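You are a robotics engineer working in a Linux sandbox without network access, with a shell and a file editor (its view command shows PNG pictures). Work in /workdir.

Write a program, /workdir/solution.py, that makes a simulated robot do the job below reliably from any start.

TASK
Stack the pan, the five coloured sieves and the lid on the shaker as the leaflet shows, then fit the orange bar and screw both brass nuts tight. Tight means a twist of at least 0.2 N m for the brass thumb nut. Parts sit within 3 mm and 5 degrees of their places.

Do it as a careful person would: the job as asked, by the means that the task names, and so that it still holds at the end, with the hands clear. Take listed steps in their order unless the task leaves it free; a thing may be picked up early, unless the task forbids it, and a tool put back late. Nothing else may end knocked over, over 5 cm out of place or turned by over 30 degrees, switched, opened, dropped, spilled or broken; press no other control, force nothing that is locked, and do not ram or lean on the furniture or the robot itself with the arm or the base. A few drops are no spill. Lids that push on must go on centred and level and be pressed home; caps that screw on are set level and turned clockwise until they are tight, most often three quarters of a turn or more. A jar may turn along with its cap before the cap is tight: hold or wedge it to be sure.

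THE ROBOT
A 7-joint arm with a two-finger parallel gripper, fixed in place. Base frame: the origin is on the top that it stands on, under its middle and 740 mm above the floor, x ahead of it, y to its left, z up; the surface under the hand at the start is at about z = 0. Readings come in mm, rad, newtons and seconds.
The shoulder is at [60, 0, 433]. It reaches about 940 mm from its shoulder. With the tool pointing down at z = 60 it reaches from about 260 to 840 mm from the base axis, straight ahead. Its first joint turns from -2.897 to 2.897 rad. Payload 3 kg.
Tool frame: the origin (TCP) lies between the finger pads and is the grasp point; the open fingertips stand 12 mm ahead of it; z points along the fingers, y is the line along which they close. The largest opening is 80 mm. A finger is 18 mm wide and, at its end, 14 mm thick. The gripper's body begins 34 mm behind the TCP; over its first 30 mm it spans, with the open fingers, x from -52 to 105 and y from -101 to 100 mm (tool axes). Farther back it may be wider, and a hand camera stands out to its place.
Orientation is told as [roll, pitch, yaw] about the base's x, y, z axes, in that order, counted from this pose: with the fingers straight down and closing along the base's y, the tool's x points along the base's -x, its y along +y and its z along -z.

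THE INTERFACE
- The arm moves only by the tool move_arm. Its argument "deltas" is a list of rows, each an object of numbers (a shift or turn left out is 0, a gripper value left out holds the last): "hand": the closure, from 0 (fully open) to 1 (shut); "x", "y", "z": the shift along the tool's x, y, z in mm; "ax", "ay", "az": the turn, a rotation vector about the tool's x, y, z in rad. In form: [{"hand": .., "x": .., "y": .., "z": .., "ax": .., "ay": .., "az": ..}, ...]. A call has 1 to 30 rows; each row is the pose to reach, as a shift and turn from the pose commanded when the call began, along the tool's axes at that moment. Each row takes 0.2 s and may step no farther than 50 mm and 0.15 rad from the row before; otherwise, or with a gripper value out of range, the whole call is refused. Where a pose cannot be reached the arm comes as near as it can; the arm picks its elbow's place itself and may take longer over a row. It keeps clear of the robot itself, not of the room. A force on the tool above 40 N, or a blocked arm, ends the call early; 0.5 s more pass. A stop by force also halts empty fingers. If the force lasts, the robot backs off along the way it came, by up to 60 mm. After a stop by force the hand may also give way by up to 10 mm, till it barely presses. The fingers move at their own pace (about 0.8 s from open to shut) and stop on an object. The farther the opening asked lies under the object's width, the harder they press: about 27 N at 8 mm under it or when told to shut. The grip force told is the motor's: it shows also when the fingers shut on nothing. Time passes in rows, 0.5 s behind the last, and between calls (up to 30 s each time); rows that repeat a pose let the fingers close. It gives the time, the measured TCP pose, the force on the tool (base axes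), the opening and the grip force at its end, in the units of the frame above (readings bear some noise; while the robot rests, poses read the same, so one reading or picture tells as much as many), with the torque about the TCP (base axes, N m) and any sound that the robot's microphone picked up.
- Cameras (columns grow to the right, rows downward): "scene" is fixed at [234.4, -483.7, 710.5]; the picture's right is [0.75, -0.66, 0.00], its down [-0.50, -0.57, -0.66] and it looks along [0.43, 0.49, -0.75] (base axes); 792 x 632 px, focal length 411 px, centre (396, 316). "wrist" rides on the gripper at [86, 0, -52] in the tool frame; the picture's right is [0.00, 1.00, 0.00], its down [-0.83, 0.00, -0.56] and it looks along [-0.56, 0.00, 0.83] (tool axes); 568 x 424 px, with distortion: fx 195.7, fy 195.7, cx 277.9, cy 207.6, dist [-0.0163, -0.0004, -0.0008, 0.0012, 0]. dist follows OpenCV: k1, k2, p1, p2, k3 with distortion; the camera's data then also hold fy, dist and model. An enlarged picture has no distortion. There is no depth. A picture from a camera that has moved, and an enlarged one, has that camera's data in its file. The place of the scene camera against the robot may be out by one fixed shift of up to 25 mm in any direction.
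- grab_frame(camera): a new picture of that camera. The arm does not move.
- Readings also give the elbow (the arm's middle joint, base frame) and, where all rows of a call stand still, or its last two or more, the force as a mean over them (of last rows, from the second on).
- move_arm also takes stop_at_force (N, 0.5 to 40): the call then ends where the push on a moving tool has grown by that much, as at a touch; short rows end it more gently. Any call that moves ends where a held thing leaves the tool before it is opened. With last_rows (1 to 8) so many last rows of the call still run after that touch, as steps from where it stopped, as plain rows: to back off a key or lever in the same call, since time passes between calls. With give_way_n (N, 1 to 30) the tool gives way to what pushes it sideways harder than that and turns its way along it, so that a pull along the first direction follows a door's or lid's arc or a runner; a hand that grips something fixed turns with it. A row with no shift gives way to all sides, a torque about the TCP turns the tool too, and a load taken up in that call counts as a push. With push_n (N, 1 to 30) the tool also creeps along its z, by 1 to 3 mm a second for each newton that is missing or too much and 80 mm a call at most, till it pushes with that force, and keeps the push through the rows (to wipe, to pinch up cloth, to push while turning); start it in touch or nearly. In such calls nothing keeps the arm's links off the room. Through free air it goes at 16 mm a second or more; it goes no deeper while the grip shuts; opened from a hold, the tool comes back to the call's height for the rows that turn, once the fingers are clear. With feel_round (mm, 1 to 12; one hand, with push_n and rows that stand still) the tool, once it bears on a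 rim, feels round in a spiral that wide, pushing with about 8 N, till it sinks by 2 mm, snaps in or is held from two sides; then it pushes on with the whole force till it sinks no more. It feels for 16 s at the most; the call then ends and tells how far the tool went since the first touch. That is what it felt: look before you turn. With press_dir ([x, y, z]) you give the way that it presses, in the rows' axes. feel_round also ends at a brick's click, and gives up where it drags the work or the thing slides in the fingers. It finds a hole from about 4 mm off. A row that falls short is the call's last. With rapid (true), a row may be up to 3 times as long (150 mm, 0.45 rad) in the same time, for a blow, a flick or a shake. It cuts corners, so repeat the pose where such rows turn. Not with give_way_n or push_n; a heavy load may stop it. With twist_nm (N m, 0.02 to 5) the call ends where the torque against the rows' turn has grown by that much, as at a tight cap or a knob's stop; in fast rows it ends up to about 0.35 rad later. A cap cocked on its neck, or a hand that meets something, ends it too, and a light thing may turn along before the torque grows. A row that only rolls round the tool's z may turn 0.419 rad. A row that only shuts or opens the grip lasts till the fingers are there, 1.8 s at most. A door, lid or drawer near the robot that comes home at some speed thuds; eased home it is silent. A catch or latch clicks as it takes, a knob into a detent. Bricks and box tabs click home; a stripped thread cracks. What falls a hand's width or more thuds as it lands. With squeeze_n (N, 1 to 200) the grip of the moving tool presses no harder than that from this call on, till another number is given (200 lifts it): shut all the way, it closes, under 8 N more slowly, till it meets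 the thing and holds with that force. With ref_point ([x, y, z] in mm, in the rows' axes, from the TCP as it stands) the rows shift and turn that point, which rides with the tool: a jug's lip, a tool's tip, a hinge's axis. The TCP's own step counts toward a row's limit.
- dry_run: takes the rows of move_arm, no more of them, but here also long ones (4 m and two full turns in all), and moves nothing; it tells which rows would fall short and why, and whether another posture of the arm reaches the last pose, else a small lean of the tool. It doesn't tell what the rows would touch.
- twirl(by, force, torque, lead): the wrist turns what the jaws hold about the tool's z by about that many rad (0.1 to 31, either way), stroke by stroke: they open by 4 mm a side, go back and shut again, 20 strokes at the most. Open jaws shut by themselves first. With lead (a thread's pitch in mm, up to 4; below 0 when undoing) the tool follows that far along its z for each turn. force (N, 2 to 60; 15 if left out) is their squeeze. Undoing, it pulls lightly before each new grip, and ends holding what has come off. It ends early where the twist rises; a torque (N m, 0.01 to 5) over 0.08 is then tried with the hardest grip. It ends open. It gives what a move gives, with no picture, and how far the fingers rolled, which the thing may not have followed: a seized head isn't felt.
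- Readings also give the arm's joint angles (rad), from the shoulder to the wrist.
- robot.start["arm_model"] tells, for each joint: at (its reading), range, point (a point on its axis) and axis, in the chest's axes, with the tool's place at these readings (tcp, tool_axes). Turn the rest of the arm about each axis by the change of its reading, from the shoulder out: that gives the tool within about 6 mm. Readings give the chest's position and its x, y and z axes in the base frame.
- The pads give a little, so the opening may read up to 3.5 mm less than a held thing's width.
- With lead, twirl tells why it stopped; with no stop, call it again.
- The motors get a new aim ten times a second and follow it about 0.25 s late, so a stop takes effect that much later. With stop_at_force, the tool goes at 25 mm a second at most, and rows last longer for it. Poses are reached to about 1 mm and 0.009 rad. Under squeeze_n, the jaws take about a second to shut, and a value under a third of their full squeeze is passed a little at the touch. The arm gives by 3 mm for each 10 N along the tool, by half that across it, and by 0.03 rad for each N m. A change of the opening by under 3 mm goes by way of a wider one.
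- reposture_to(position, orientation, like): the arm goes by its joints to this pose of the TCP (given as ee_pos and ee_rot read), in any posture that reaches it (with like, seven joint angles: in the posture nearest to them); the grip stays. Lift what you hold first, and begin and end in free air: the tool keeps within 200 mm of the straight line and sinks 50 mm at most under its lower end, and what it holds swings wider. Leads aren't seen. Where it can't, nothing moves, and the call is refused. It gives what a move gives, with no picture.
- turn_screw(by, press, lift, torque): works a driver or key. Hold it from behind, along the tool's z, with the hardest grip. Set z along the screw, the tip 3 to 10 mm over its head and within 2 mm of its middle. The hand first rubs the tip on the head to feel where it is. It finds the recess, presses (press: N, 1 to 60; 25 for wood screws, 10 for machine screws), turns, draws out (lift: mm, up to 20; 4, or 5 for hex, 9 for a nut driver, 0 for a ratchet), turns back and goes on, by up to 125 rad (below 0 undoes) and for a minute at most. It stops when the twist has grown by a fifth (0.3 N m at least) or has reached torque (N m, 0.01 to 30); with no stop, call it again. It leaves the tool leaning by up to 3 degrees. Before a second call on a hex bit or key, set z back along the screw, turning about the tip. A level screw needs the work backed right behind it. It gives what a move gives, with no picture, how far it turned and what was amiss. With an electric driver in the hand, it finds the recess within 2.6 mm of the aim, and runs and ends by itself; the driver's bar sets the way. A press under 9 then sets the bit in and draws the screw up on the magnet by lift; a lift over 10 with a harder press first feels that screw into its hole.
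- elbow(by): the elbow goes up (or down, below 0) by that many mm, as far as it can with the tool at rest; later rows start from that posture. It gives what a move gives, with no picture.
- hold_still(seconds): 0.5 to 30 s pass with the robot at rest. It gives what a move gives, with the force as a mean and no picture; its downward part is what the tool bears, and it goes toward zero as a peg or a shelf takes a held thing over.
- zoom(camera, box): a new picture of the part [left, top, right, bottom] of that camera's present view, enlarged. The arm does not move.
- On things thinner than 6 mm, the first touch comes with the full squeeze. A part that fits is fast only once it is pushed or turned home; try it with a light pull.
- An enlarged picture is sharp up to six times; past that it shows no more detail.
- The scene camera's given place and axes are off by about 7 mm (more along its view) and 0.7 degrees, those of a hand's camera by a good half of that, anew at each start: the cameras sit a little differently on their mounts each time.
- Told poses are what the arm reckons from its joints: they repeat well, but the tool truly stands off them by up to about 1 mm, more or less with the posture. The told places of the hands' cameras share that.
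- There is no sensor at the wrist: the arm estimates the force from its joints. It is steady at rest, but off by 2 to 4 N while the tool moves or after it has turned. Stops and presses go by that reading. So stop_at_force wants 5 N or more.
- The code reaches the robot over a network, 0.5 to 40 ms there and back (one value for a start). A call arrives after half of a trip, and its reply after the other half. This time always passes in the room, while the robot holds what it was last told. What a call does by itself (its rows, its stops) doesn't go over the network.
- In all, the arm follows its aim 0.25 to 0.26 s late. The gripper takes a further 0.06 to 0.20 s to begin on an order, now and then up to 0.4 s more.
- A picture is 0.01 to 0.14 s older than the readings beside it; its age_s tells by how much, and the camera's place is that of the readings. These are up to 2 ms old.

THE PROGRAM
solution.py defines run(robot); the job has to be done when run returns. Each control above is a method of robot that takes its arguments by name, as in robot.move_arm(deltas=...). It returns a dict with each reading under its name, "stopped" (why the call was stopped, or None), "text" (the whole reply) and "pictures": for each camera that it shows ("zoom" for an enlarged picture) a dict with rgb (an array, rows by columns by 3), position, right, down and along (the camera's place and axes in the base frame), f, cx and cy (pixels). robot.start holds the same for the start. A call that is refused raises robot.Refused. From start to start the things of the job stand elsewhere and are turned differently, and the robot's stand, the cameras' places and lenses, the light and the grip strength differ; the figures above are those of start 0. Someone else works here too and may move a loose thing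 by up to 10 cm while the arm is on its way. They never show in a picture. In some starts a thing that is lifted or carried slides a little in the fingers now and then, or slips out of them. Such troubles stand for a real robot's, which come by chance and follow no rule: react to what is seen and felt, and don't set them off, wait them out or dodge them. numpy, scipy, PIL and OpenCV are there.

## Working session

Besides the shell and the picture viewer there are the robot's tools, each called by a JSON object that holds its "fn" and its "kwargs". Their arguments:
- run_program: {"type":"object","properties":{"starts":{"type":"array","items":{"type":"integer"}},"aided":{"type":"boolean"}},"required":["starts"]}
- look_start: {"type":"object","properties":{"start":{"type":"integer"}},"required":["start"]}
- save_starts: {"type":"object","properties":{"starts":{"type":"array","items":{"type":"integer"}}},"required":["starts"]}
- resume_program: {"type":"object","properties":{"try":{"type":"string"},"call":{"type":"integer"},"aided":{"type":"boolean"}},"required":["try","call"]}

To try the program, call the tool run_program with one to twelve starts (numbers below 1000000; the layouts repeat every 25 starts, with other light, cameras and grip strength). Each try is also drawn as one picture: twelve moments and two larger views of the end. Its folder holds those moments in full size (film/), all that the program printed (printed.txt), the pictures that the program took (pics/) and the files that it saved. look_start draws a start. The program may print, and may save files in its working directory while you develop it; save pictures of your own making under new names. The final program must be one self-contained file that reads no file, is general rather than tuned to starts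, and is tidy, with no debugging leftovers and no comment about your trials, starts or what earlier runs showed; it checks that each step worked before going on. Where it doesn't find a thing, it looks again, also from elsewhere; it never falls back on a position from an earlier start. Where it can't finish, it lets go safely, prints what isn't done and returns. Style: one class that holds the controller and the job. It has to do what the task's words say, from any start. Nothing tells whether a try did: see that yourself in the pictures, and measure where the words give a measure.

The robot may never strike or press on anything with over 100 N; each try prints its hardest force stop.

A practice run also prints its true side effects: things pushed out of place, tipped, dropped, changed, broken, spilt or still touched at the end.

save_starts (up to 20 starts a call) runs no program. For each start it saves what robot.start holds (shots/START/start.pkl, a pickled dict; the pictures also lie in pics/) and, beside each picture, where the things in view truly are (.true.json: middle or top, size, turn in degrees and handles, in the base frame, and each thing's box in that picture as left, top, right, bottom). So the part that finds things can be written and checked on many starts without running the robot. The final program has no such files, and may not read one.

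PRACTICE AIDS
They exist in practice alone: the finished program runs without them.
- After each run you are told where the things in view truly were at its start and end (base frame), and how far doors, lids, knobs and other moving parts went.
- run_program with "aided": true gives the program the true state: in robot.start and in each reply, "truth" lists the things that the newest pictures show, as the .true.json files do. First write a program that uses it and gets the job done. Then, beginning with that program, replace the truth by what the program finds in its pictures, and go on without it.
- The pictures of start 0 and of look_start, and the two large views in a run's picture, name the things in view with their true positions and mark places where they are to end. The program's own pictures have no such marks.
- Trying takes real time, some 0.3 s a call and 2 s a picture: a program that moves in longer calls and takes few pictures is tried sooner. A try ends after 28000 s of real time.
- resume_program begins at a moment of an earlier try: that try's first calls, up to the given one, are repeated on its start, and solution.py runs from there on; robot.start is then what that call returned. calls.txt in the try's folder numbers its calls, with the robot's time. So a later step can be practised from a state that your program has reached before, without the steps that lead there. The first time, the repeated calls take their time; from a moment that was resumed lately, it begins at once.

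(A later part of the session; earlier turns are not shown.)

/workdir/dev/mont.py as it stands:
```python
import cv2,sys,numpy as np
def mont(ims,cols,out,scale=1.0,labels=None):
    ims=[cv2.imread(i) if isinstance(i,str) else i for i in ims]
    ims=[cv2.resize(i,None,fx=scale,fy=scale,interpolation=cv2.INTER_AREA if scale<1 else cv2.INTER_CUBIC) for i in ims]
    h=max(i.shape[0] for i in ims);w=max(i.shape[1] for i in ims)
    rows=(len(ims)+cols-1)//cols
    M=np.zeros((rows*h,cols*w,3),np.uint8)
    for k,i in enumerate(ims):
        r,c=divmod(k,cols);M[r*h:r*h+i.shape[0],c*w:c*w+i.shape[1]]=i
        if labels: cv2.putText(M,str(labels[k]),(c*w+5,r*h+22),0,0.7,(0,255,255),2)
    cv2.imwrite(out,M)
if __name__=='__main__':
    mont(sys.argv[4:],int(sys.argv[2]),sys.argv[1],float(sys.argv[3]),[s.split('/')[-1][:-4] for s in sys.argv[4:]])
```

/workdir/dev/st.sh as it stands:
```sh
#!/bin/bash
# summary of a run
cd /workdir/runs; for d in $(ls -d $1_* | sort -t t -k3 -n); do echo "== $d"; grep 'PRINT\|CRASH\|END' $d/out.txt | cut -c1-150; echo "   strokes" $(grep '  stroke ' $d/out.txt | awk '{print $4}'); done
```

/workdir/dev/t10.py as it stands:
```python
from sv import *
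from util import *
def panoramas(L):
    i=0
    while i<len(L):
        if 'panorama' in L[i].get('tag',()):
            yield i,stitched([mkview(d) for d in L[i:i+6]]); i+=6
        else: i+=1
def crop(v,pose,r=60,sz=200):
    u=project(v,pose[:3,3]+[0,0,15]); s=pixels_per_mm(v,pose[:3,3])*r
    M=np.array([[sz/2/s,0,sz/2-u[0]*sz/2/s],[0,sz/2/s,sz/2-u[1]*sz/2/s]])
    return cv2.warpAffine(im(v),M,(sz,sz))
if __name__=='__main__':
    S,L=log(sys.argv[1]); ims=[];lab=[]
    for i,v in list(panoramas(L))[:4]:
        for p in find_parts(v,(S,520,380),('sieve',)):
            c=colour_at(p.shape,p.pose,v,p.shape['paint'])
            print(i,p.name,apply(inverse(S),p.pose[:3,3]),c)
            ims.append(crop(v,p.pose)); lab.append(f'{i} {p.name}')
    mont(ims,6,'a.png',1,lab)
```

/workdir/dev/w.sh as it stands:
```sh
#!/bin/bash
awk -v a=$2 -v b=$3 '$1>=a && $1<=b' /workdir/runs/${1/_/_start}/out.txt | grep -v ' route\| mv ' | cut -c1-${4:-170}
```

{"fn": "run_program", "kwargs": {"starts": [349,350,351,352,353,354,355,356,357,358,359,360]}}

```text
start 349: the program ran to its end; ended at 549 s after 431 calls; force stops 0; side effects: sv pan is still touched; picture: runs/047_start349/film.png
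truly, at the start (base frame, mm): sieve pan middle [829.0, -253.0, 15.0], turned -155.0 degrees; blue sieve middle [300.0, -291.0, 15.0], turned 28.0 degrees; green sieve middle [623.0, -389.0, 15.0], turned 138.0 degrees; yellow sieve middle [432.0, -342.0, 15.0], turned 37.0 degrees; red sieve middle [384.0, -43.0, 15.0], turned -55.0 degrees; black sieve middle [328.0, 70.0, 15.0], turned 114.0 degrees; sieve lid middle [699.0, -304.0, 14.0], turned -22.0 degrees; clamp bar middle [569.0, -92.0, 6.0], turned 165.0 degrees; brass thumb nut middle [577.0, -454.0, 7.0], turned -88.0 degrees; brass thumb nut middle [534.0, -424.0, 7.0], turned -30.0 degrees; sieve leaflet middle [714.0, 60.0, 133.0], turned -41.0 degrees
truly, at the end (base frame, mm): sieve pan middle [492.0, 139.0, 65.0], turned -173.0 degrees; blue sieve middle [300.0, -291.0, 15.0], turned 28.0 degrees; green sieve middle [623.0, -389.0, 15.0], turned 138.0 degrees; yellow sieve middle [432.0, -342.0, 15.0], turned 37.0 degrees; red sieve middle [384.0, -43.0, 15.0], turned -55.0 degrees; black sieve middle [328.0, 70.0, 15.0], turned 114.0 degrees; sieve lid middle [699.0, -304.0, 14.0], turned -22.0 degrees; clamp bar middle [569.0, -92.0, 6.0], turned 165.0 degrees; brass thumb nut middle [577.0, -454.0, 7.0], turned -88.0 degrees; brass thumb nut middle [534.0, -424.0, 7.0], turned -30.0 degrees; yellow t-shirt middle [277.0, 234.0, 35.0], its own corners (two of the hem, then the upper outer ends) [[337.0, 288.0, 2.0], [296.0, 221.0, 1.0], [195.0, 292.0, 1.0], [371.0, 225.0, 3.0]], the middle of its top edge [174.0, 206.0, 2.0], 17% lying open; sieve leaflet middle [740.0, 79.0, 133.0], turned -45.0 degrees

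start 350: the program ran to its end; ended at 572 s after 438 calls; force stops 0; side effects: none; picture: runs/047_start350/film.png
truly, at the start (base frame, mm): sieve pan middle [783.0, -360.0, 15.0], turned -37.0 degrees; blue sieve middle [342.0, -127.0, 15.0], turned -66.0 degrees; green sieve middle [471.0, -380.0, 15.0], turned 76.0 degrees; yellow sieve middle [466.0, -35.0, 15.0], turned -47.0 degrees; red sieve middle [368.0, -300.0, 15.0], turned -70.0 degrees; black sieve middle [359.0, 67.0, 15.0], turned -6.0 degrees; sieve lid middle [684.0, -278.0, 14.0], turned -150.0 degrees; clamp bar middle [587.0, -116.0, 6.0], turned -73.0 degrees; brass thumb nut middle [592.0, -399.0, 7.0], turned -113.0 degrees; brass thumb nut middle [630.0, -445.0, 7.0], turned -101.0 degrees
truly, at the end (base frame, mm): sieve pan middle [506.0, -216.0, 51.0], turned 24.0 degrees; blue sieve middle [506.0, -216.0, 75.0], turned -142.0 degrees; green sieve middle [506.0, -216.0, 99.0], turned 90.0 degrees; yellow sieve middle [505.0, -216.0, 123.0], turned -137.0 degrees; red sieve middle [506.0, -216.0, 147.0], turned -70.0 degrees; black sieve middle [506.0, -217.0, 171.0], turned -84.0 degrees; sieve lid middle [507.0, -217.0, 194.0], turned -120.0 degrees; clamp bar middle [506.0, -216.0, 214.0], turned -45.0 degrees; brass thumb nut middle [453.0, -163.0, 227.0], turned -109.0 degrees; brass thumb nut middle [558.0, -268.0, 227.0], turned -97.0 degrees; sieve leaflet middle [715.0, 40.0, 133.0], turned -41.0 degrees; bearing bar middle [772.0, -468.0, 15.0], turned -45.0 degrees

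start 351: the program ran to its end; ended at 597 s after 446 calls; force stops 0; side effects: none; picture: runs/047_start351/film.png
truly, at the start (base frame, mm): sieve pan middle [745.0, 299.0, 15.0], turned 146.0 degrees; blue sieve middle [270.0, 64.0, 15.0], turned -22.0 degrees; green sieve middle [601.0, 167.0, 15.0], turned 74.0 degrees; yellow sieve middle [465.0, 68.0, 15.0], turned -18.0 degrees; red sieve middle [284.0, 285.0, 15.0], turned -4.0 degrees; black sieve middle [148.0, 306.0, 15.0], turned 172.0 degrees; sieve lid middle [618.0, 329.0, 14.0], turned 59.0 degrees; clamp bar middle [453.0, 366.0, 6.0], turned -15.0 degrees; brass thumb nut middle [742.0, 96.0, 7.0], turned 76.0 degrees; brass thumb nut middle [613.0, 78.0, 7.0], turned -135.0 degrees; sieve leaflet middle [464.0, 540.0, 133.0], turned -4.0 degrees
truly, at the end (base frame, mm): sieve pan middle [460.0, 205.0, 51.0], turned -170.0 degrees; blue sieve middle [460.0, 205.0, 75.0], turned -127.0 degrees; green sieve middle [461.0, 205.0, 99.0], turned 105.0 degrees; yellow sieve middle [461.0, 205.0, 123.0], turned -19.0 degrees; red sieve middle [460.0, 205.0, 147.0], turned -34.0 degrees; black sieve middle [460.0, 205.0, 171.0], turned 99.0 degrees; sieve lid middle [460.0, 205.0, 194.0], turned 74.0 degrees; clamp bar middle [460.0, 205.0, 214.0], turned 0.0 degrees; brass thumb nut middle [386.0, 205.0, 227.0], turned 79.0 degrees; brass thumb nut middle [534.0, 205.0, 227.0], turned -178.0 degrees; sieve leaflet middle [464.0, 540.0, 133.0], turned -4.0 degrees; bearing bar middle [827.0, 215.0, 15.0], turned 0.0 degrees

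start 352: the program ran to its end; ended at 711 s after 520 calls; force stops 2, the hardest at 40 N; side effects: none; picture: runs/047_start352/film.png
truly, at the start (base frame, mm): sieve pan middle [740.0, -318.0, 15.0], turned -134.0 degrees; blue sieve middle [225.0, 31.0, 15.0], turned -63.0 degrees; green sieve middle [609.0, -359.0, 15.0], turned -97.0 degrees; yellow sieve middle [442.0, 24.0, 15.0], turned -169.0 degrees; red sieve middle [307.0, -156.0, 15.0], turned -22.0 degrees; black sieve middle [401.0, 179.0, 15.0], turned 12.0 degrees; sieve lid middle [660.0, -220.0, 14.0], turned 114.0 degrees; clamp bar middle [552.0, -99.0, 6.0], turned -45.0 degrees; brass thumb nut middle [474.0, -351.0, 7.0], turned 106.0 degrees; brass thumb nut middle [569.0, -180.0, 7.0], turned 69.0 degrees
truly, at the end (base frame, mm): sieve pan middle [471.0, -180.0, 51.0], turned -149.0 degrees; blue sieve middle [471.0, -180.0, 75.0], turned -65.0 degrees; green sieve middle [471.0, -180.0, 99.0], turned 112.0 degrees; yellow sieve middle [471.0, -180.0, 123.0], turned 132.0 degrees; red sieve middle [471.0, -180.0, 147.0], turned -83.0 degrees; black sieve middle [470.0, -181.0, 171.0], turned -63.0 degrees; sieve lid middle [470.0, -180.0, 194.0], turned 68.0 degrees; clamp bar middle [470.0, -180.0, 214.0], turned -45.0 degrees; brass thumb nut middle [418.0, -128.0, 227.0], turned 85.0 degrees; brass thumb nut middle [523.0, -233.0, 227.0], turned 152.0 degrees; sieve leaflet middle [710.0, 48.0, 133.0], turned -47.0 degrees; bearing bar middle [737.0, -433.0, 15.0], turned -45.0 degrees

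start 353: the program ran to its end; ended at 686 s after 520 calls; force stops 0; side effects: none; picture: runs/047_start353/film.png
truly, at the start (base frame, mm): sieve pan middle [817.0, -204.0, 15.0], turned -125.0 degrees; blue sieve middle [206.0, 18.0, 15.0], turned -104.0 degrees; green sieve middle [495.0, -363.0, 15.0], turned 135.0 degrees; yellow sieve middle [424.0, 77.0, 15.0], turned -109.0 degrees; red sieve middle [352.0, -38.0, 15.0], turned -62.0 degrees; black sieve middle [341.0, -210.0, 15.0], turned 51.0 degrees; sieve lid middle [658.0, -324.0, 14.0], turned 128.0 degrees; clamp bar middle [545.0, -68.0, 6.0], turned 0.0 degrees; brass thumb nut middle [602.0, -385.0, 7.0], turned 96.0 degrees; brass thumb nut middle [663.0, -147.0, 7.0], turned -34.0 degrees; sieve leaflet middle [677.0, 93.0, 133.0], turned -40.0 degrees; yellow t-shirt middle [241.0, 270.0, 35.0], its own corners (two of the hem, then the upper outer ends) [[301.0, 323.0, 2.0], [261.0, 257.0, 1.0], [160.0, 327.0, 1.0], [336.0, 261.0, 3.0]], the middle of its top edge [139.0, 242.0, 2.0], 17% lying open
truly, at the end (base frame, mm): sieve pan middle [470.0, -180.0, 51.0], turned -105.0 degrees; blue sieve middle [470.0, -180.0, 75.0], turned 163.0 degrees; green sieve middle [470.0, -180.0, 99.0], turned 136.0 degrees; yellow sieve middle [470.0, -180.0, 123.0], turned -169.0 degrees; red sieve middle [470.0, -180.0, 147.0], turned 176.0 degrees; black sieve middle [470.0, -180.0, 171.0], turned 51.0 degrees; sieve lid middle [470.0, -181.0, 194.0], turned 143.0 degrees; clamp bar middle [470.0, -180.0, 214.0], turned -45.0 degrees; brass thumb nut middle [418.0, -128.0, 227.0], turned 100.0 degrees; brass thumb nut middle [523.0, -233.0, 227.0], turned -55.0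 degrees; bearing bar middle [737.0, -433.0, 15.0], turned -45.0 degrees; sieve leaflet middle [677.0, 93.0, 133.0], turned -40.0 degrees

start 354: the program ran to its end; ended at 639 s after 466 calls; force stops 0; side effects: none; picture: runs/047_start354/film.png
truly, at the start (base frame, mm): sieve pan middle [656.0, -262.0, 15.0], turned 130.0 degrees; blue sieve middle [224.0, -12.0, 15.0], turned -100.0 degrees; green sieve middle [457.0, -389.0, 15.0], turned -21.0 degrees; yellow sieve middle [373.0, -292.0, 15.0], turned -139.0 degrees; red sieve middle [293.0, -186.0, 15.0], turned 179.0 degrees; black sieve middle [327.0, 111.0, 15.0], turned 165.0 degrees; sieve lid middle [568.0, -430.0, 14.0], turned 46.0 degrees; clamp bar middle [448.0, -24.0, 6.0], turned -21.0 degrees; brass thumb nut middle [605.0, -152.0, 7.0], turned 29.0 degrees; brass thumb nut middle [714.0, -189.0, 7.0], turned -69.0 degrees; sieve leaflet middle [718.0, 64.0, 133.0], turned -47.0 degrees
truly, at the end (base frame, mm): sieve pan middle [471.0, -180.0, 51.0], turned -109.0 degrees; blue sieve middle [471.0, -181.0, 75.0], turned -84.0 degrees; green sieve middle [470.0, -181.0, 99.0], turned -6.0 degrees; yellow sieve middle [471.0, -180.0, 123.0], turned -140.0 degrees; red sieve middle [471.0, -180.0, 147.0], turned 133.0 degrees; black sieve middle [471.0, -180.0, 171.0], turned 45.0 degrees; sieve lid middle [471.0, -180.0, 194.0], turned 109.0 degrees; clamp bar middle [470.0, -181.0, 214.0], turned 135.0 degrees; brass thumb nut middle [523.0, -233.0, 227.0], turned 7.0 degrees; brass thumb nut middle [418.0, -128.0, 227.0], turned -86.0 degrees; sieve leaflet middle [718.0, 64.0, 133.0], turned -47.0 degrees; bearing bar middle [737.0, -433.0, 15.0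], turned -45.0 degrees

start 355: the program ran to its end; ended at 611 s after 453 calls; force stops 0; side effects: none; picture: runs/047_start355/film.png
truly, at the start (base frame, mm): sieve pan middle [750.0, 258.0, 15.0], turned 9.0 degrees; blue sieve middle [233.0, 109.0, 15.0], turned -36.0 degrees; green sieve middle [576.0, 79.0, 15.0], turned 68.0 degrees; yellow sieve middle [324.0, 335.0, 15.0], turned 124.0 degrees; red sieve middle [432.0, 17.0, 15.0], turned -89.0 degrees; black sieve middle [203.0, 266.0, 15.0], turned -89.0 degrees; sieve lid middle [627.0, 220.0, 14.0], turned 17.0 degrees; clamp bar middle [478.0, 345.0, 6.0], turned -36.0 degrees; brass thumb nut middle [766.0, 23.0, 7.0], turned 129.0 degrees; brass thumb nut middle [723.0, 373.0, 7.0], turned -150.0 degrees; sieve leaflet middle [478.0, 526.0, 133.0], turned 1.0 degrees
truly, at the end (base frame, mm): sieve pan middle [460.0, 205.0, 51.0], turned 25.0 degrees; blue sieve middle [460.0, 205.0, 75.0], turned -124.0 degrees; green sieve middle [460.0, 205.0, 99.0], turned 69.0 degrees; yellow sieve middle [460.0, 205.0, 123.0], turned 64.0 degrees; red sieve middle [460.0, 205.0, 147.0], turned -89.0 degrees; black sieve middle [459.0, 205.0, 171.0], turned -149.0 degrees; sieve lid middle [459.0, 205.0, 194.0], turned -28.0 degrees; clamp bar middle [461.0, 205.0, 214.0], turned 0.0 degrees; brass thumb nut middle [386.0, 205.0, 227.0], turned 135.0 degrees; brass thumb nut middle [534.0, 205.0, 227.0], turned -174.0 degrees; sieve leaflet middle [478.0, 526.0, 133.0], turned 1.0 degrees; bearing bar middle [827.0, 215.0, 15.0], turned 0.0 degrees

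start 356: the program ran to its end; ended at 575 s after 432 calls; force stops 0; side effects: none; picture: runs/047_start356/film.png
truly, at the start (base frame, mm): sieve pan middle [283.0, -763.0, 15.0], turned -78.0 degrees; blue sieve middle [16.0, -456.0, 15.0], turned -30.0 degrees; green sieve middle [-7.0, -658.0, 15.0], turned -68.0 degrees; yellow sieve middle [296.0, -293.0, 15.0], turned 86.0 degrees; red sieve middle [27.0, -311.0, 15.0], turned 134.0 degrees; black sieve middle [187.0, -273.0, 15.0], turned -85.0 degrees; sieve lid middle [260.0, -628.0, 14.0], turned -54.0 degrees; clamp bar middle [293.0, -461.0, 6.0], turned -70.0 degrees; brass thumb nut middle [78.0, -783.0, 7.0], turned 125.0 degrees; brass thumb nut middle [161.0, -616.0, 7.0], turned -43.0 degrees
truly, at the end (base frame, mm): sieve pan middle [155.0, -460.0, 51.0], turned -6.0 degrees; blue sieve middle [155.0, -460.0, 75.0], turned -29.0 degrees; green sieve middle [155.0, -461.0, 99.0], turned -39.0 degrees; yellow sieve middle [155.0, -460.0, 123.0], turned 42.0 degrees; red sieve middle [155.0, -460.0, 147.0], turned 134.0 degrees; black sieve middle [155.0, -460.0, 171.0], turned -120.0 degrees; sieve lid middle [156.0, -461.0, 194.0], turned -99.0 degrees; clamp bar middle [155.0, -460.0, 214.0], turned -90.0 degrees; brass thumb nut middle [155.0, -534.0, 227.0], turned 82.0 degrees; brass thumb nut middle [155.0, -386.0, 227.0], turned -85.0 degrees; sieve leaflet middle [482.0, -426.0, 133.0], turned -90.0 degrees; bearing bar middle [165.0, -827.0, 15.0], turned -90.0 degrees

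start 357: the program ran to its end; ended at 113 s after 98 calls; force stops 0; side effects: sv blue is still touched; picture: runs/047_start357/film.png
truly, at the start (base frame, mm): sieve pan middle [710.0, -347.0, 15.0], turned -34.0 degrees; blue sieve middle [239.0, -32.0, 15.0], turned -100.0 degrees; green sieve middle [449.0, -457.0, 15.0], turned -138.0 degrees; yellow sieve middle [419.0, 56.0, 15.0], turned -77.0 degrees; red sieve middle [553.0, -69.0, 15.0], turned -19.0 degrees; black sieve middle [292.0, 115.0, 15.0], turned -67.0 degrees; sieve lid middle [652.0, -203.0, 14.0], turned 47.0 degrees; clamp bar middle [327.0, -176.0, 6.0], turned 123.0 degrees; brass thumb nut middle [606.0, -341.0, 7.0], turned 27.0 degrees; brass thumb nut middle [525.0, -310.0, 7.0], turned 158.0 degrees
truly, at the end (base frame, mm): sieve pan middle [470.0, -181.0, 51.0], turned 41.0 degrees; blue sieve middle [404.0, -293.0, 64.0], turned -137.0 degrees; green sieve middle [449.0, -457.0, 15.0], turned -138.0 degrees; yellow sieve middle [419.0, 56.0, 15.0], turned -77.0 degrees; red sieve middle [553.0, -69.0, 15.0], turned -19.0 degrees; black sieve middle [292.0, 115.0, 15.0], turned -67.0 degrees; clamp bar middle [327.0, -176.0, 6.0], turned 123.0 degrees; brass thumb nut middle [606.0, -341.0, 7.0], turned 27.0 degrees; bearing bar middle [737.0, -433.0, 15.0], turned -45.0 degrees; bearing bar middle [771.0, -467.0, 15.0], turned -45.0 degrees

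start 358: the program ran to its end; ended at 621 s after 447 calls; force stops 0; side effects: none; picture: runs/047_start358/film.png
truly, at the start (base frame, mm): sieve pan middle [728.0, -313.0, 15.0], turned 137.0 degrees; blue sieve middle [218.0, -33.0, 15.0], turned -68.0 degrees; green sieve middle [609.0, -380.0, 15.0], turned -60.0 degrees; yellow sieve middle [410.0, 13.0, 15.0], turned -18.0 degrees; red sieve middle [294.0, -222.0, 15.0], turned 51.0 degrees; black sieve middle [295.0, 107.0, 15.0], turned 114.0 degrees; sieve lid middle [613.0, -229.0, 14.0], turned -46.0 degrees; clamp bar middle [420.0, -351.0, 6.0], turned 140.0 degrees; brass thumb nut middle [688.0, -120.0, 7.0], turned -56.0 degrees; brass thumb nut middle [581.0, -295.0, 7.0], turned 137.0 degrees
truly, at the end (base frame, mm): sieve pan middle [470.0, -180.0, 51.0], turned -148.0 degrees; blue sieve middle [470.0, -180.0, 75.0], turned -125.0 degrees; green sieve middle [470.0, -180.0, 99.0], turned -91.0 degrees; yellow sieve middle [470.0, -181.0, 123.0], turned -92.0 degrees; red sieve middle [470.0, -180.0, 147.0], turned 49.0 degrees; black sieve middle [470.0, -180.0, 171.0], turned -36.0 degrees; sieve lid middle [471.0, -180.0, 194.0], turned -76.0 degrees; clamp bar middle [470.0, -180.0, 214.0], turned 135.0 degrees; brass thumb nut middle [418.0, -128.0, 227.0], turned -95.0 degrees; brass thumb nut middle [523.0, -233.0, 227.0], turned 99.0 degrees; sieve leaflet middle [730.0, 22.0, 133.0], turned -45.0 degrees; bearing bar middle [737.0, -433.0, 15.0], turned -45.0 degrees

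start 359: the program ran to its end; ended at 669 s after 492 calls; force stops 0; side effects: none; picture: runs/047_start359/film.png
truly, at the start (base frame, mm): sieve pan middle [598.0, -329.0, 15.0], turned 139.0 degrees; blue sieve middle [302.0, -87.0, 15.0], turned -77.0 degrees; green sieve middle [471.0, -383.0, 15.0], turned 5.0 degrees; yellow sieve middle [459.0, 13.0, 15.0], turned -69.0 degrees; red sieve middle [371.0, -295.0, 15.0], turned -113.0 degrees; black sieve middle [329.0, 129.0, 15.0], turned -18.0 degrees; sieve lid middle [721.0, -288.0, 14.0], turned 49.0 degrees; clamp bar middle [574.0, -103.0, 6.0], turned 104.0 degrees; brass thumb nut middle [516.0, -467.0, 7.0], turned -107.0 degrees; brass thumb nut middle [653.0, -487.0, 7.0], turned 83.0 degrees
truly, at the end (base frame, mm): sieve pan middle [471.0, -180.0, 51.0], turned 48.0 degrees; blue sieve middle [470.0, -180.0, 75.0], turned 134.0 degrees; green sieve middle [470.0, -181.0, 99.0], turned 20.0 degrees; yellow sieve middle [470.0, -181.0, 123.0], turned -68.0 degrees; red sieve middle [470.0, -181.0, 147.0], turned -113.0 degrees; black sieve middle [470.0, -181.0, 171.0], turned -92.0 degrees; sieve lid middle [470.0, -182.0, 194.0], turned 4.0 degrees; clamp bar middle [470.0, -181.0, 214.0], turned 135.0 degrees; brass thumb nut middle [418.0, -128.0, 227.0], turned -103.0 degrees; brass thumb nut middle [523.0, -233.0, 227.0], turned 72.0 degrees; sieve leaflet middle [685.0, 38.0, 133.0], turned -46.0 degrees; bearing bar middle [737.0, -433.0, 15.0], turned -45.0 degrees

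start 360: the program ran to its end; ended at 653 s after 487 calls; force stops 0; side effects: none; picture: runs/047_start360/film.png
truly, at the start (base frame, mm): sieve pan middle [654.0, -397.0, 15.0], turned -65.0 degrees; blue sieve middle [248.0, 35.0, 15.0], turned -59.0 degrees; green sieve middle [682.0, -227.0, 15.0], turned -49.0 degrees; yellow sieve middle [409.0, -34.0, 15.0], turned -11.0 degrees; red sieve middle [399.0, -287.0, 15.0], turned -37.0 degrees; black sieve middle [358.0, 131.0, 15.0], turned 72.0 degrees; sieve lid middle [463.0, -421.0, 14.0], turned 142.0 degrees; clamp bar middle [579.0, -83.0, 6.0], turned -46.0 degrees; brass thumb nut middle [850.0, -224.0, 7.0], turned -85.0 degrees; brass thumb nut middle [783.0, -353.0, 7.0], turned 87.0 degrees; sieve leaflet middle [713.0, 64.0, 133.0], turned -46.0 degrees
truly, at the end (base frame, mm): sieve pan middle [470.0, -180.0, 51.0], turned 54.0 degrees; blue sieve middle [470.0, -180.0, 75.0], turned -76.0 degrees; green sieve middle [470.0, -181.0, 99.0], turned -153.0 degrees; yellow sieve middle [470.0, -180.0, 123.0], turned 3.0 degrees; red sieve middle [470.0, -180.0, 147.0], turned -37.0 degrees; black sieve middle [470.0, -181.0, 171.0], turned 11.0 degrees; sieve lid middle [470.0, -181.0, 194.0], turned 172.0 degrees; clamp bar middle [470.0, -181.0, 214.0], turned -45.0 degrees; brass thumb nut middle [523.0, -233.0, 227.0], turned 80.0 degrees; brass thumb nut middle [418.0, -128.0, 227.0], turned -179.0 degrees; sieve leaflet middle [713.0, 64.0, 133.0], turned -46.0 degrees; bearing bar middle [737.0, -433.0, 15.0], turned -45.0 degrees
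```

```bash
cd /workdir/dev; ./st.sh 047 | grep -v "TEST moved" | cut -c1-170; grep -h has_hold ../runs/047_*/out.txt | awk '{print $5,$6}' | sort | awk '{a[$1]=a[$1]" "substr($2,3)} END{for(k in a)print k,a[k]}'
```

```text
== 047_start349
  70.2 PRINT Setback: the hand met something on its way to the pan
  94.1 PRINT Setback: the hand met something on its way to the pan
 115.6 PRINT Setback: the hand met something on its way to the pan
 232.4 PRINT Setback: no grip on the pan lets it reach its place
 337.5 PRINT Setback: no grip on the pan lets it reach its place
 442.8 PRINT Setback: no grip on the pan lets it reach its place
 548.6 PRINT Setback: no grip on the pan lets it reach its place
 548.6 CRASH Traceback (most recent call last):
 548.6 END grip 43.8 real 757 shaker [ 505.66 -214.77] -44.8
   strokes
== 047_start350
  79.1 PRINT Setback: the fingers didn't close on the blue
 264.5 PRINT Setback: the fingers didn't close on the bar
 572.0 PRINT The stack is built and clamped.
 572.0 END grip 32.7 real 785 shaker [ 506.04 -215.08] -44.9
   strokes 0.37+ 0.50+
== 047_start351
  43.8 PRINT Setback: the pan isn't where it was seen
  96.9 PRINT Setback: the fingers didn't close on the blue
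 596.6 PRINT The stack is built and clamped.
 596.6 END grip 36.3 real 836 shaker [460.29 204.99] -0.0
   strokes 0.52+ 0.49+
== 047_start352
  88.7 PRINT Setback: the fingers didn't close on the blue
 264.6 PRINT Setback: the lid isn't where it was seen
 335.2 PRINT Setback: the bar caught on something
 402.7 PRINT Setback: the bar slipped out of the fingers
 711.2 PRINT The stack is built and clamped.
 711.2 END grip 29.7 real 977 shaker [ 469.59 -180.54] -45.0
   strokes 0.43+ 0.36+
== 047_start353
  91.2 PRINT Setback: the fingers didn't close on the blue
 199.5 PRINT Setback: the yellow has shifted in the fingers
 310.7 PRINT Setback: the fingers didn't close on the bar
 685.8 PRINT The stack is built and clamped.
 685.8 END grip 28.8 real 906 shaker [ 469.89 -180.05] -44.9
   strokes 0.29+ 0.17+ 0.37+ 0.49+
== 047_start354
  99.0 PRINT Setback: the fingers didn't close on the blue
 275.0 PRINT Setback: the lid slipped out of the fingers
 342.1 PRINT Setback: the hand met something on its way down
 350.5 PRINT Setback: the bar has shifted in the fingers
 639.0 PRINT The stack is built and clamped.
 639.0 END grip 39.4 real 876 shaker [ 470.24 -180.47] -45.0
   strokes 0.39+ 0.37+
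== 047_start355
  86.0 PRINT Setback: the fingers didn't close on the blue
 294.7 PRINT Setback: the fingers didn't close on the bar
 611.1 PRINT The stack is built and clamped.
 611.1 END grip 30.4 real 853 shaker [459.47 205.07] 0.1
   strokes 0.46+ 0.33+
== 047_start356
  73.3 PRINT Setback: the fingers didn't close on the blue
 258.8 PRINT Setback: the fingers didn't close on the bar
 575.5 PRINT The stack is built and clamped.
 575.5 END grip 34.4 real 782 shaker [ 155.09 -460.08] -90.1
   strokes 0.51+ 0.45+
== 047_start357
  85.5 PRINT Setback: the blue can't be made out in the fingers
  95.1 PRINT Setback: the blue can't be made out in the fingers
 104.2 PRINT Setback: the blue can't be made out in the fingers
 113.3 PRINT Setback: the blue can't be made out in the fingers
 113.3 CRASH Traceback (most recent call last):
 113.3 END grip 28.3 real 218 shaker [ 470.05 -180.05] -45.0
   strokes
== 047_start358
  86.7 PRINT Setback: the fingers didn't close on the blue
 315.6 PRINT Setback: the fingers didn't close on the bar
 621.3 PRINT The stack is built and clamped.
 621.3 END grip 28.4 real 830 shaker [ 470.24 -179.87] -44.9
   strokes 0.41+ 0.47+
== 047_start359
  57.4 PRINT Setback: the pan isn't where it was seen
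 115.8 PRINT Setback: the fingers didn't close on the blue
 130.1 PRINT Setback: there is no clear way for the arm
 332.4 PRINT Setback: the fingers didn't close on the bar
 669.5 PRINT The stack is built and clamped.
 669.5 END grip 30.6 real 907 shaker [ 470.05 -180.24] -45.0
   strokes 0.29+ 0.44+ 0.48+
== 047_start360
  80.5 PRINT Setback: the fingers didn't close on the blue
 129.5 PRINT Setback: the green isn't where it was seen
 290.5 PRINT Setback: the fingers didn't close on the bar
 653.1 PRINT The stack is built and clamped.
 653.1 END grip 36.4 real 888 shaker [ 470.46 -180.59] -45.0
   strokes 0.54+ 0.41+
pan  .79 .84 .86 .86 .86 .86 .86 .87 .88 .88 .88 .88 .88 .88 .88 .89 .89 .89 .89 .89 .89 .89 .90 .90 .90 .90 .90 .90 .91 .91 .91 .91 .92 .92 .93 .96
red  .87 .91 .92 .93 .95 .95 .97 .97 .97 .99
lid  .74 .75 .76 .78 .78 .79 .84 .85 .86 .86 .87
yellow  .95 .95 .96 .96 .97 .97 .97 .97 .98 .99
black  .85 .87 .88 .89 .90 .90 .92 .92 .93 .93
green  .85 .89 .90 .92 .93 .95 .95 .96 .97 .99
blue  .00 .10 .11 .12 .17 .18 .21 .24 .32 .45 .60 .86 .88 .91 .91 .93 .94 .95 .96 .97 .97 .97 .98 .98
bar  .00 .34 .36 .38 .40 .40 .45 .64 .69 .81 .95 .96 .96 .97 .98 .99 .99 .99
```

```bash
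cd /workdir/dev; ./w.sh 047_357 60 120 230 | head -30; echo; ./w.sh 047_349 30 560 200 | head -70
```

```text
  61.6   meas 21 measure_held/lower_onto/deliver pan q0.93 (0.5,0.0,36.4|z 0.000,-0.000,1.0|x 75) d [-0.  -0.1  0.1]
  64.2   meas 22 deliver pan q0.93 (0.4,0.3,36.4|z 0.001,0.001,1.0|x 75) d [ 0.3 -0.3  0.4]
  65.9 FIT blue
  65.9  plan plan_grasp 2.6s ('40.7', '(-242.7,-85.3,79.6|z -0.288,-0.288,-0.9|x 45)', '(-242.7,-85.3,29.6|z -0.288,-0.288,-0.9|x 45)', '[ 0.01  0.39 -0.24  2.98 -0.02  0.19 -3.35]')
  73.6   exam 23 approach blue q0.94 True (-268.9,-59.1,0.0|z 0.000,0.000,1.0|x -0) d [0. 0. 0.]
  73.6 PRINT TEST moved blue
  78.2   meas 24 has_hold/pick_up/pick_up blue q0.60 (-225.8,-124.0,-3.0|z 0.003,-0.132,1.0|x 0) d [ -9.3 -12.6  -3. ]
  79.3  plan plan_delivery 1.2s None
  79.3  plan set_down 0.3s ('19.9', '(-122.2,-162.7,80.0|z -0.406,-0.033,-0.9|x 4)', '(-122.2,-162.7,30.0|z -0.406,-0.033,-0.9|x 4)', '[-0.71  0.43 -0.05  2.69 -0.01  0.45 -3.19]')
  81.9   meas 25 measure_held/set_down blue q0.37 (-127.2,-200.6,54.6|z -0.068,0.009,1.0|x -41) d [-5.2 -5.4  4.8]
  83.1   meas 26 measure_held/set_down blue q0.44 (-118.9,-212.7,62.0|z 0.012,-0.021,1.0|x -41) d [ 9.1 -9.2 12.3]
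  84.3   meas 27 measure_held/set_down blue q0.39 (-110.5,-216.8,61.8|z 0.008,-0.016,1.0|x -41) d [18.1 -6.8 12.1]
  85.5 PRINT Setback: the blue can't be made out in the fingers
  89.2 FIT blue
  89.2  plan plan_delivery 1.2s None
  89.2  plan set_down 0.1s ('15.5', '(37.8,-162.7,80.0|z -0.406,-0.033,-0.9|x 4)', '(37.8,-162.7,30.0|z -0.406,-0.033,-0.9|x 4)', '[-0.73  0.63 -0.04  2.17 -0.    0.76 -3.2 ]')
  91.5   meas 28 measure_held/set_down blue q0.25 (43.8,-201.9,54.0|z -0.031,-0.076,1.0|x -41) d [3.6 0.8 3.7]
  92.7   meas 29 measure_held/set_down blue q0.46 (38.9,-214.6,62.3|z 0.044,-0.086,1.0|x -41) d [  8.5 -11.6  12. ]
  93.9   meas 30 measure_held/set_down blue q0.48 (47.3,-218.9,61.6|z 0.039,-0.079,1.0|x -41) d [17.7 -9.3 11.3]
  95.1 PRINT Setback: the blue can't be made out in the fingers
  98.8 FIT blue
  98.8  plan plan_delivery 1.4s None
  98.8  plan set_down 0.2s ('12.5', '(37.8,-162.7,80.0|z -0.406,-0.033,-0.9|x 4)', '(37.8,-162.7,30.0|z -0.406,-0.033,-0.9|x 4)', '[-0.73  0.63 -0.04  2.17 -0.    0.76 -3.2 ]')
 100.5   meas 31 measure_held/set_down blue q0.25 (43.7,-201.7,53.6|z -0.028,-0.079,1.0|x -41) d [3.5 1.3 3.9]
 101.7   meas 32 measure_held/set_down blue q0.47 (36.8,-214.8,62.1|z 0.044,-0.087,1.0|x -41) d [  7.  -13.1  12.1]
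 103.0   meas 33 measure_held/set_down blue q0.44 (40.5,-219.7,62.7|z 0.029,-0.042,1.0|x -41) d [ 13.1 -14.3  12.7]
 104.2 PRINT Setback: the blue can't be made out in the fingers
 107.8 FIT blue
 107.8  plan plan_delivery 1.4s None
 107.8  plan set_down 0.1s ('12.5', '(37.8,-162.7,80.0|z -0.406,-0.033,-0.9|x 4)', '(37.8,-162.7,30.0|z -0.406,-0.033,-0.9|x 4)', '[-0.73  0.63 -0.04  2.17 -0.    0.76 -3.2 ]')

  30.5  survey 38.2s blue(-92.4,-198.9,0.0) red(-207.8,36.2,0.0) green(205.8,-39.3,0.0) lid(199.8,74.5,0.0) bar(-42.6,131.3,0.0) yellow(37.2,-141.2,0.0) pan(253.7,200.3,0.0) black(-327.2,75.5,0.0) nut
  30.5  plan plan_delivery 1.4s None
  30.5  plan plan_delivery 2.1s None
  30.5  plan plan_grasp 2.4s ('67.8', '(221.6,181.8,78.2|z 0.075,-0.129,-1.0|x -60)', '(221.6,181.8,28.2|z 0.075,-0.129,-1.0|x -60)', '[ 0.01  1.35 -0.56  0.95  0.49  0.96 -1.74]')
  45.8   posture off [0. 0. 8. 5. 2. 2. 1.] [-0.02 -0.01  0.05 -0.   -0.05 -0.01  0.02]
  45.8   exam 17 approach pan q0.84 True (255.4,201.1,0.0|z 0.000,0.000,1.0|x 0) d [1.7 0.8 0. ]
  50.3   meas 18 has_hold/pick_up/pick_up pan q0.79 (255.0,201.1,-0.5|z -0.003,0.002,1.0|x 0) d [-0.3 -0.  -0.5]
  51.6  plan plan_delivery 0.8s None
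  51.6  plan set_down 0.4s ('20.0', '(91.2,203.9,77.7|z -0.105,-0.115,-1.0|x -130)', '(91.2,203.9,27.7|z -0.105,-0.115,-1.0|x -130)', '[ 0.04  1.   -0.28  1.49  0.27  0.85 -0.43]')
  56.2   meas 19 measure_held/set_down pan q0.86 (119.3,180.4,49.3|z 0.003,-0.002,1.0|x -70) d [-0.5 -0.  -0.3]
  62.9  plan plan_delivery 0.8s None
  62.9  plan plan_delivery 0.9s None
  62.9  plan plan_grasp 0.4s ('44.5', '(135.5,213.6,77.0|z 0.000,-0.000,-1.0|x 155)', '(135.5,213.6,27.0|z 0.000,-0.000,-1.0|x 155)', '[-0.05  1.04 -0.21  1.41  0.28  0.71  0.84]')
  67.8   exam 20 approach pan q0.81 True (119.4,179.2,0.0|z 0.000,0.000,1.0|x -70) d [ 0.6 -0.8  0. ]
  70.2   NOTE move (135.2,212.0,41.8|z -0.001,0.004,-1.0|x 155) [-1.1, -1.8, 0.4] 21.9  stopped in row 2: the force on the tool changed by as much as was asked; the commanded pose now lies on the row'
  70.2 PRINT Setback: the hand met something on its way to the pan
  72.6 FIT pan
  78.2  survey 16.2s green(206.2,-39.3,0.0) blue(-92.1,-199.0,0.0) red(-207.7,36.2,0.0) lid(200.1,74.5,0.0) bar(-42.4,131.3,0.0) pan(118.4,178.4,0.0) yellow(37.5,-141.4,0.0) black(-327.5,76.2,0.0) nut
  78.2  plan plan_delivery 1.1s None
  78.2  plan plan_delivery 1.0s None
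  78.2  plan plan_grasp 1.2s ('46.6', '(127.9,214.2,77.0|z -0.000,0.000,-1.0|x -15)', '(127.9,214.2,27.0|z -0.000,0.000,-1.0|x -15)', '[-0.05  1.03 -0.21  1.45  0.28  0.7  -2.47]')
  91.4   exam 27 approach pan q0.83 True (119.2,179.1,0.0|z 0.000,0.000,1.0|x -0) d [0.9 0.7 0. ]
  94.1   NOTE move (129.1,214.3,38.1|z -0.003,0.008,-1.0|x -15) [0.5, 0.0, 2.6] 21.9  stopped in row 2: the force on the tool changed by as much as was asked; the commanded pose now lies on the row's 
  94.1 PRINT Setback: the hand met something on its way to the pan
  96.5 FIT pan
 100.2  survey 22.9s blue(-92.1,-199.2,0.0) green(206.3,-39.3,0.0) red(-207.6,36.2,0.0) lid(200.1,74.4,0.0) bar(-42.2,131.1,0.0) pan(118.7,178.6,0.0) yellow(37.5,-141.5,0.0) black(-327.2,76.0,0.0) nut
 100.2  plan plan_delivery 1.5s None
 100.2  plan plan_delivery 1.1s None
 100.2  plan plan_grasp 2.0s ('46.6', '(128.3,214.4,77.0|z -0.000,0.000,-1.0|x -15)', '(128.3,214.4,27.0|z -0.000,0.000,-1.0|x -15)', '[-0.05  1.03 -0.21  1.45  0.28  0.7  -2.47]')
 112.8   exam 34 approach pan q0.83 True (118.9,179.1,0.0|z 0.000,0.000,1.0|x 0) d [0.2 0.4 0. ]
 115.6   NOTE move (129.0,214.4,36.2|z -0.001,0.003,-1.0|x -15) [-0.9, -0.1, -0.5] 21.9  stopped in row 2: the force on the tool changed by as much as was asked; the commanded pose now lies on the row
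 115.6 PRINT Setback: the hand met something on its way to the pan
 117.8 FIT pan
 121.7  survey 19.2s red(-207.9,36.3,0.0) blue(-92.0,-198.7,0.0) green(206.3,-39.3,0.0) lid(200.1,74.2,0.0) bar(-42.2,131.4,0.0) pan(118.5,178.3,0.0) yellow(37.6,-141.0,0.0) black(-327.3,75.8,0.0) nut
 121.7  plan plan_delivery 0.5s None
 121.7  plan plan_delivery 0.5s None
 121.7  plan plan_grasp 0.7s ('47.0', '(100.0,210.4,77.0|z 0.000,0.000,-1.0|x -150)', '(100.0,210.4,27.0|z 0.000,0.000,-1.0|x -150)', '[ 0.13  1.   -0.38  1.57  0.52  0.67 -0.24]')
 136.1   posture off [0. 0. 9. 7. 2. 2. 1.] [-0.03 -0.01  0.04  0.01 -0.05 -0.02  0.03]
 136.1   exam 41 approach pan q0.85 True (119.4,179.2,0.0|z 0.000,0.000,1.0|x -0) d [1.  0.8 0. ]
 140.7   meas 42 has_hold/pick_up/pick_up pan q0.88 (119.9,179.1,0.1|z 0.001,-0.002,1.0|x 0) d [ 0.5 -0.   0.1]
 141.8  plan plan_delivery 1.6s None
 141.8  plan set_down 0.3s ('15.8', '(-235.1,189.6,78.9|z -0.005,0.007,-1.0|x -105)', '(-235.1,189.6,28.9|z -0.005,0.007,-1.0|x -105)', '[ 0.18  0.53  0.02  2.56  0.    0.05 -0.33]')
 146.5   meas 43 measure_held/set_down pan q0.92 (-199.9,180.1,49.9|z 0.008,0.002,1.0|x 45) d [ 0.5 -0.1 -0.1]
 150.9   NOTE move (-235.8,189.5,29.2|z 0.005,0.009,-1.0|x -105) [-0.9, 0.0, 0.6] 1.8  stopped in row 6: the force on the tool changed by as much as was asked; the commanded pose now lies on the row's
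 153.3  plan plan_delivery 1.0s None
 153.3  plan plan_delivery 1.0s None
 153.3  plan plan_grasp 0.0s ('41.0', '(-232.0,198.6,77.0|z 0.000,0.000,-1.0|x -120)', '(-232.0,198.6,27.0|z 0.000,0.000,-1.0|x -120)', '[ 0.21  0.54  0.    2.53 -0.    0.07 -0.05]')
 156.7   exam 44 approach pan q0.78 True (-199.6,180.4,0.0|z 0.000,0.000,1.0|x 45) d [0.6 0.1 0. ]
 164.1   meas 45 has_hold/pick_up/pick_up pan q0.88 (-199.5,180.5,0.4|z -0.000,0.002,1.0|x 45) d [ 0.2 -0.1  0.4]
 165.5  plan plan_delivery 0.6s None
 165.5  plan set_down 0.0s ('6.1', '(-271.7,238.7,76.6|z -0.004,-0.006,-1.0|x -120)', '(-271.7,238.7,26.6|z -0.004,-0.006,-1.0|x -120)', '[0.33 0.56 0.   2.48 0.   0.11 0.07]')
 167.4   meas 46 measure_held/set_down pan q0.88 (-239.9,220.0,50.1|z -0.004,0.004,1.0|x 45) d [ 0.2 -0.1  0.5]
 173.7  plan plan_delivery 0.4s None
 173.7  plan plan_delivery 0.5s None
 173.7  plan plan_grasp 0.0s ('41.0', '(-266.1,246.2,77.0|z 0.000,0.000,-1.0|x -135)', '(-266.1,246.2,27.0|z 0.000,0.000,-1.0|x -135)', '[ 0.33  0.57 -0.    2.46  0.    0.12  0.33]')
 177.1   exam 47 approach pan q0.85 True (-240.0,218.9,0.0|z 0.000,0.000,1.0|x 45) d [-0.8 -0.8  0. ]
 181.8   meas 48 has_hold/pick_up/pick_up pan q0.90 (-239.1,220.0,0.1|z 0.000,0.001,1.0|x 45) d [1.4 0.2 0.1]
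 183.1  plan plan_delivery 0.4s None
 183.1  plan set_down 0.0s ('6.0', '(-285.6,266.9,76.5|z -0.005,0.002,-1.0|x -135)', '(-285.6,266.9,26.5|z -0.005,0.002,-1.0|x -135)', '[0.38 0.58 0.01 2.42 0.   0.14 0.38]')
 184.5   meas 49 measure_held/set_down pan q0.92 (-258.8,241.0,50.2|z 0.002,-0.006,1.0|x 45) d [1.3 0.3 0. ]
 191.3  plan plan_delivery 0.4s None
 191.3  plan plan_delivery 0.3s None
 191.3  plan plan_grasp 0.0s ('40.8', '(-286.1,266.2,77.0|z 0.000,0.000,-1.0|x -135)', '(-286.1,266.2,27.0|z 0.000,0.000,-1.0|x -135)', '[ 0.39  0.58 -0.    2.42  0.    0.14  0.39]')
 194.1   exam 50 approach pan q0.85 True (-259.4,240.4,0.0|z 0.000,0.000,1.0|x 45) d [ 0.7 -0.1  0. ]
 198.6   meas 51 has_hold/pick_up/pick_up pan q0.91 (-259.3,240.2,0.3|z -0.002,0.004,1.0|x 45) d [-0.  -0.2  0.3]
 199.6  plan plan_delivery 0.4s None
 199.6  plan set_down 0.0s ('6.3', '(-286.2,265.9,77.1|z 0.006,0.001,-1.0|x -135)', '(-286.2,265.9,27.1|z 0.006,0.001,-1.0|x -135)', '[ 0.4   0.58 -0.01  2.43 -0.    0.13  0.39]')
 201.1   meas 52 measure_held/set_down pan q0.90 (-259.9,240.0,50.2|z -0.002,0.004,1.0|x 45) d [-0.1 -0.3  0.3]
 207.6  plan plan_delivery 0.3s None
 207.6  plan plan_delivery 0.3s None
```

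```bash
cd /workdir/dev; grep survey ../runs/047_start349/out.txt | head -2 | cut -c150-; grep survey ../runs/039_start324/out.txt | head -1 | cut -c150-; cat show2.py; cat pano.py | head -40; ls ../runs/047_start349 ; du -sh ../runs; df -h /workdir | tail -1
```

```text
.0) pan(253.7,200.3,0.0) black(-327.2,75.5,0.0) nut(167.2,-127.1,0.0) nut(218.8,-118.2,0.0) nut(404.7,115.2,0.0) leaflet [ 96.  11. 132.] clutter 636
 yellow(37.5,-141.4,0.0) black(-327.5,76.2,0.0) nut(219.1,-118.3,0.0) nut(167.6,-127.2,0.0) leaflet [ 96.  11. 132.] clutter 617
 yellow(36.9,-140.9,0.0) black(-327.9,76.2,0.0) nut(166.9,-126.6,0.0) nut(218.4,-117.6,0.0) leaflet [-46. 319. 132.] clutter 867
# show2.py scale cols run:idx[r] ...
from sv import *
from util import *
ims=[];lab=[];C={}
for a in sys.argv[3:]:
    r,i=a.split(':')
    if r not in C: C={r:log(r.replace('_','_start'))}
    d=C[r][1][int(i.strip('r'))]; v=mkview(d); img=im(v)
    if 'pose' in d and 'r' not in i: draw(img,v,SHAPES[form_of(d['name'])],d['pose'])
    ims.append(img); lab.append(a+' '+d.get('name',''))
mont(ims,int(sys.argv[2]),'a.png',float(sys.argv[1]),lab)
from t10 import *
S,L=log(sys.argv[1]); P=list(panoramas(L)); print([i for i,_ in P])
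mont([im(P[int(k)][1]) for k in sys.argv[4:]],int(sys.argv[3]),'a.png',float(sys.argv[2]),sys.argv[4:])
calls.txt
film
film.png
log.pkl
out.txt
pics
printed.txt
solution.py
state.pkl
19G	../runs
/dev/vda        252G   20G   62G  25% /
```

```bash
cd /workdir/dev; cat util.py t10.py; python3 pano.py 047_start349 0.8 1 0
```

```text
import pickle,cv2,numpy as np,sys,glob
from mont import mont
np.set_printoptions(precision=2,suppress=True,linewidth=200)
def load(n):
    return pickle.load(open(glob.glob(f'/workdir/runs/{n:03d}_*/**/log.pkl',recursive=True)[0],'rb'))
def bgr(d): return np.ascontiguousarray(d['rgb'][...,::-1])
def views(path):
    import sv
    from types import SimpleNamespace
    S,L=pickle.load(open(path+'/log.pkl','rb')); out=[]
    for d in L:
        v=sv.make_view(dict(rgb=d['rgb'],right=d['axes'][0],down=d['axes'][1],along=d['axes'][2],position=d['eye'],f=d['f'],cx=0,cy=0))
        for k in d:
            if k!='rgb': setattr(v,k,d[k])
        out.append(v)
    return S,out
def im(v): return np.ascontiguousarray(v.rgb[...,::-1]).astype(np.uint8)
def draw(img,v,shape,T,col=(0,255,0)):
    import sv
    p,_=sv.outline(shape,T,v)
    for u in sv.project(v,sv.apply(T,p)): cv2.circle(img,(int(round(u[0]*4)),int(round(u[1]*4))),3,col,-1,cv2.LINE_AA,2)
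    return img
def mkview(d):
    import sv
    v=sv.make_view(dict(rgb=d['rgb'],right=d['axes'][0],down=d['axes'][1],along=d['axes'][2],position=d['eye'],f=d['f'],cx=0,cy=0))
    for k in d:
        if k not in('rgb','grain'): setattr(v,k,d[k])
    return v
def log(pat): return pickle.load(open(glob.glob('/workdir/runs/'+pat)[0]+'/log.pkl','rb'))
from sv import *
from util import *
def panoramas(L):
    i=0
    while i<len(L):
        if 'panorama' in L[i].get('tag',()):
            yield i,stitched([mkview(d) for d in L[i:i+6]]); i+=6
        else: i+=1
def crop(v,pose,r=60,sz=200):
    u=project(v,pose[:3,3]+[0,0,15]); s=pixels_per_mm(v,pose[:3,3])*r
    M=np.array([[sz/2/s,0,sz/2-u[0]*sz/2/s],[0,sz/2/s,sz/2-u[1]*sz/2/s]])
    return cv2.warpAffine(im(v),M,(sz,sz))
if __name__=='__main__':
    S,L=log(sys.argv[1]); ims=[];lab=[]
    for i,v in list(panoramas(L))[:4]:
        for p in find_parts(v,(S,520,380),('sieve',)):
            c=colour_at(p.shape,p.pose,v,p.shape['paint'])
            print(i,p.name,apply(inverse(S),p.pose[:3,3]),c)
            ims.append(crop(v,p.pose)); lab.append(f'{i} {p.name}')
    mont(ims,6,'a.png',1,lab)
[11, 21, 28, 35]
```

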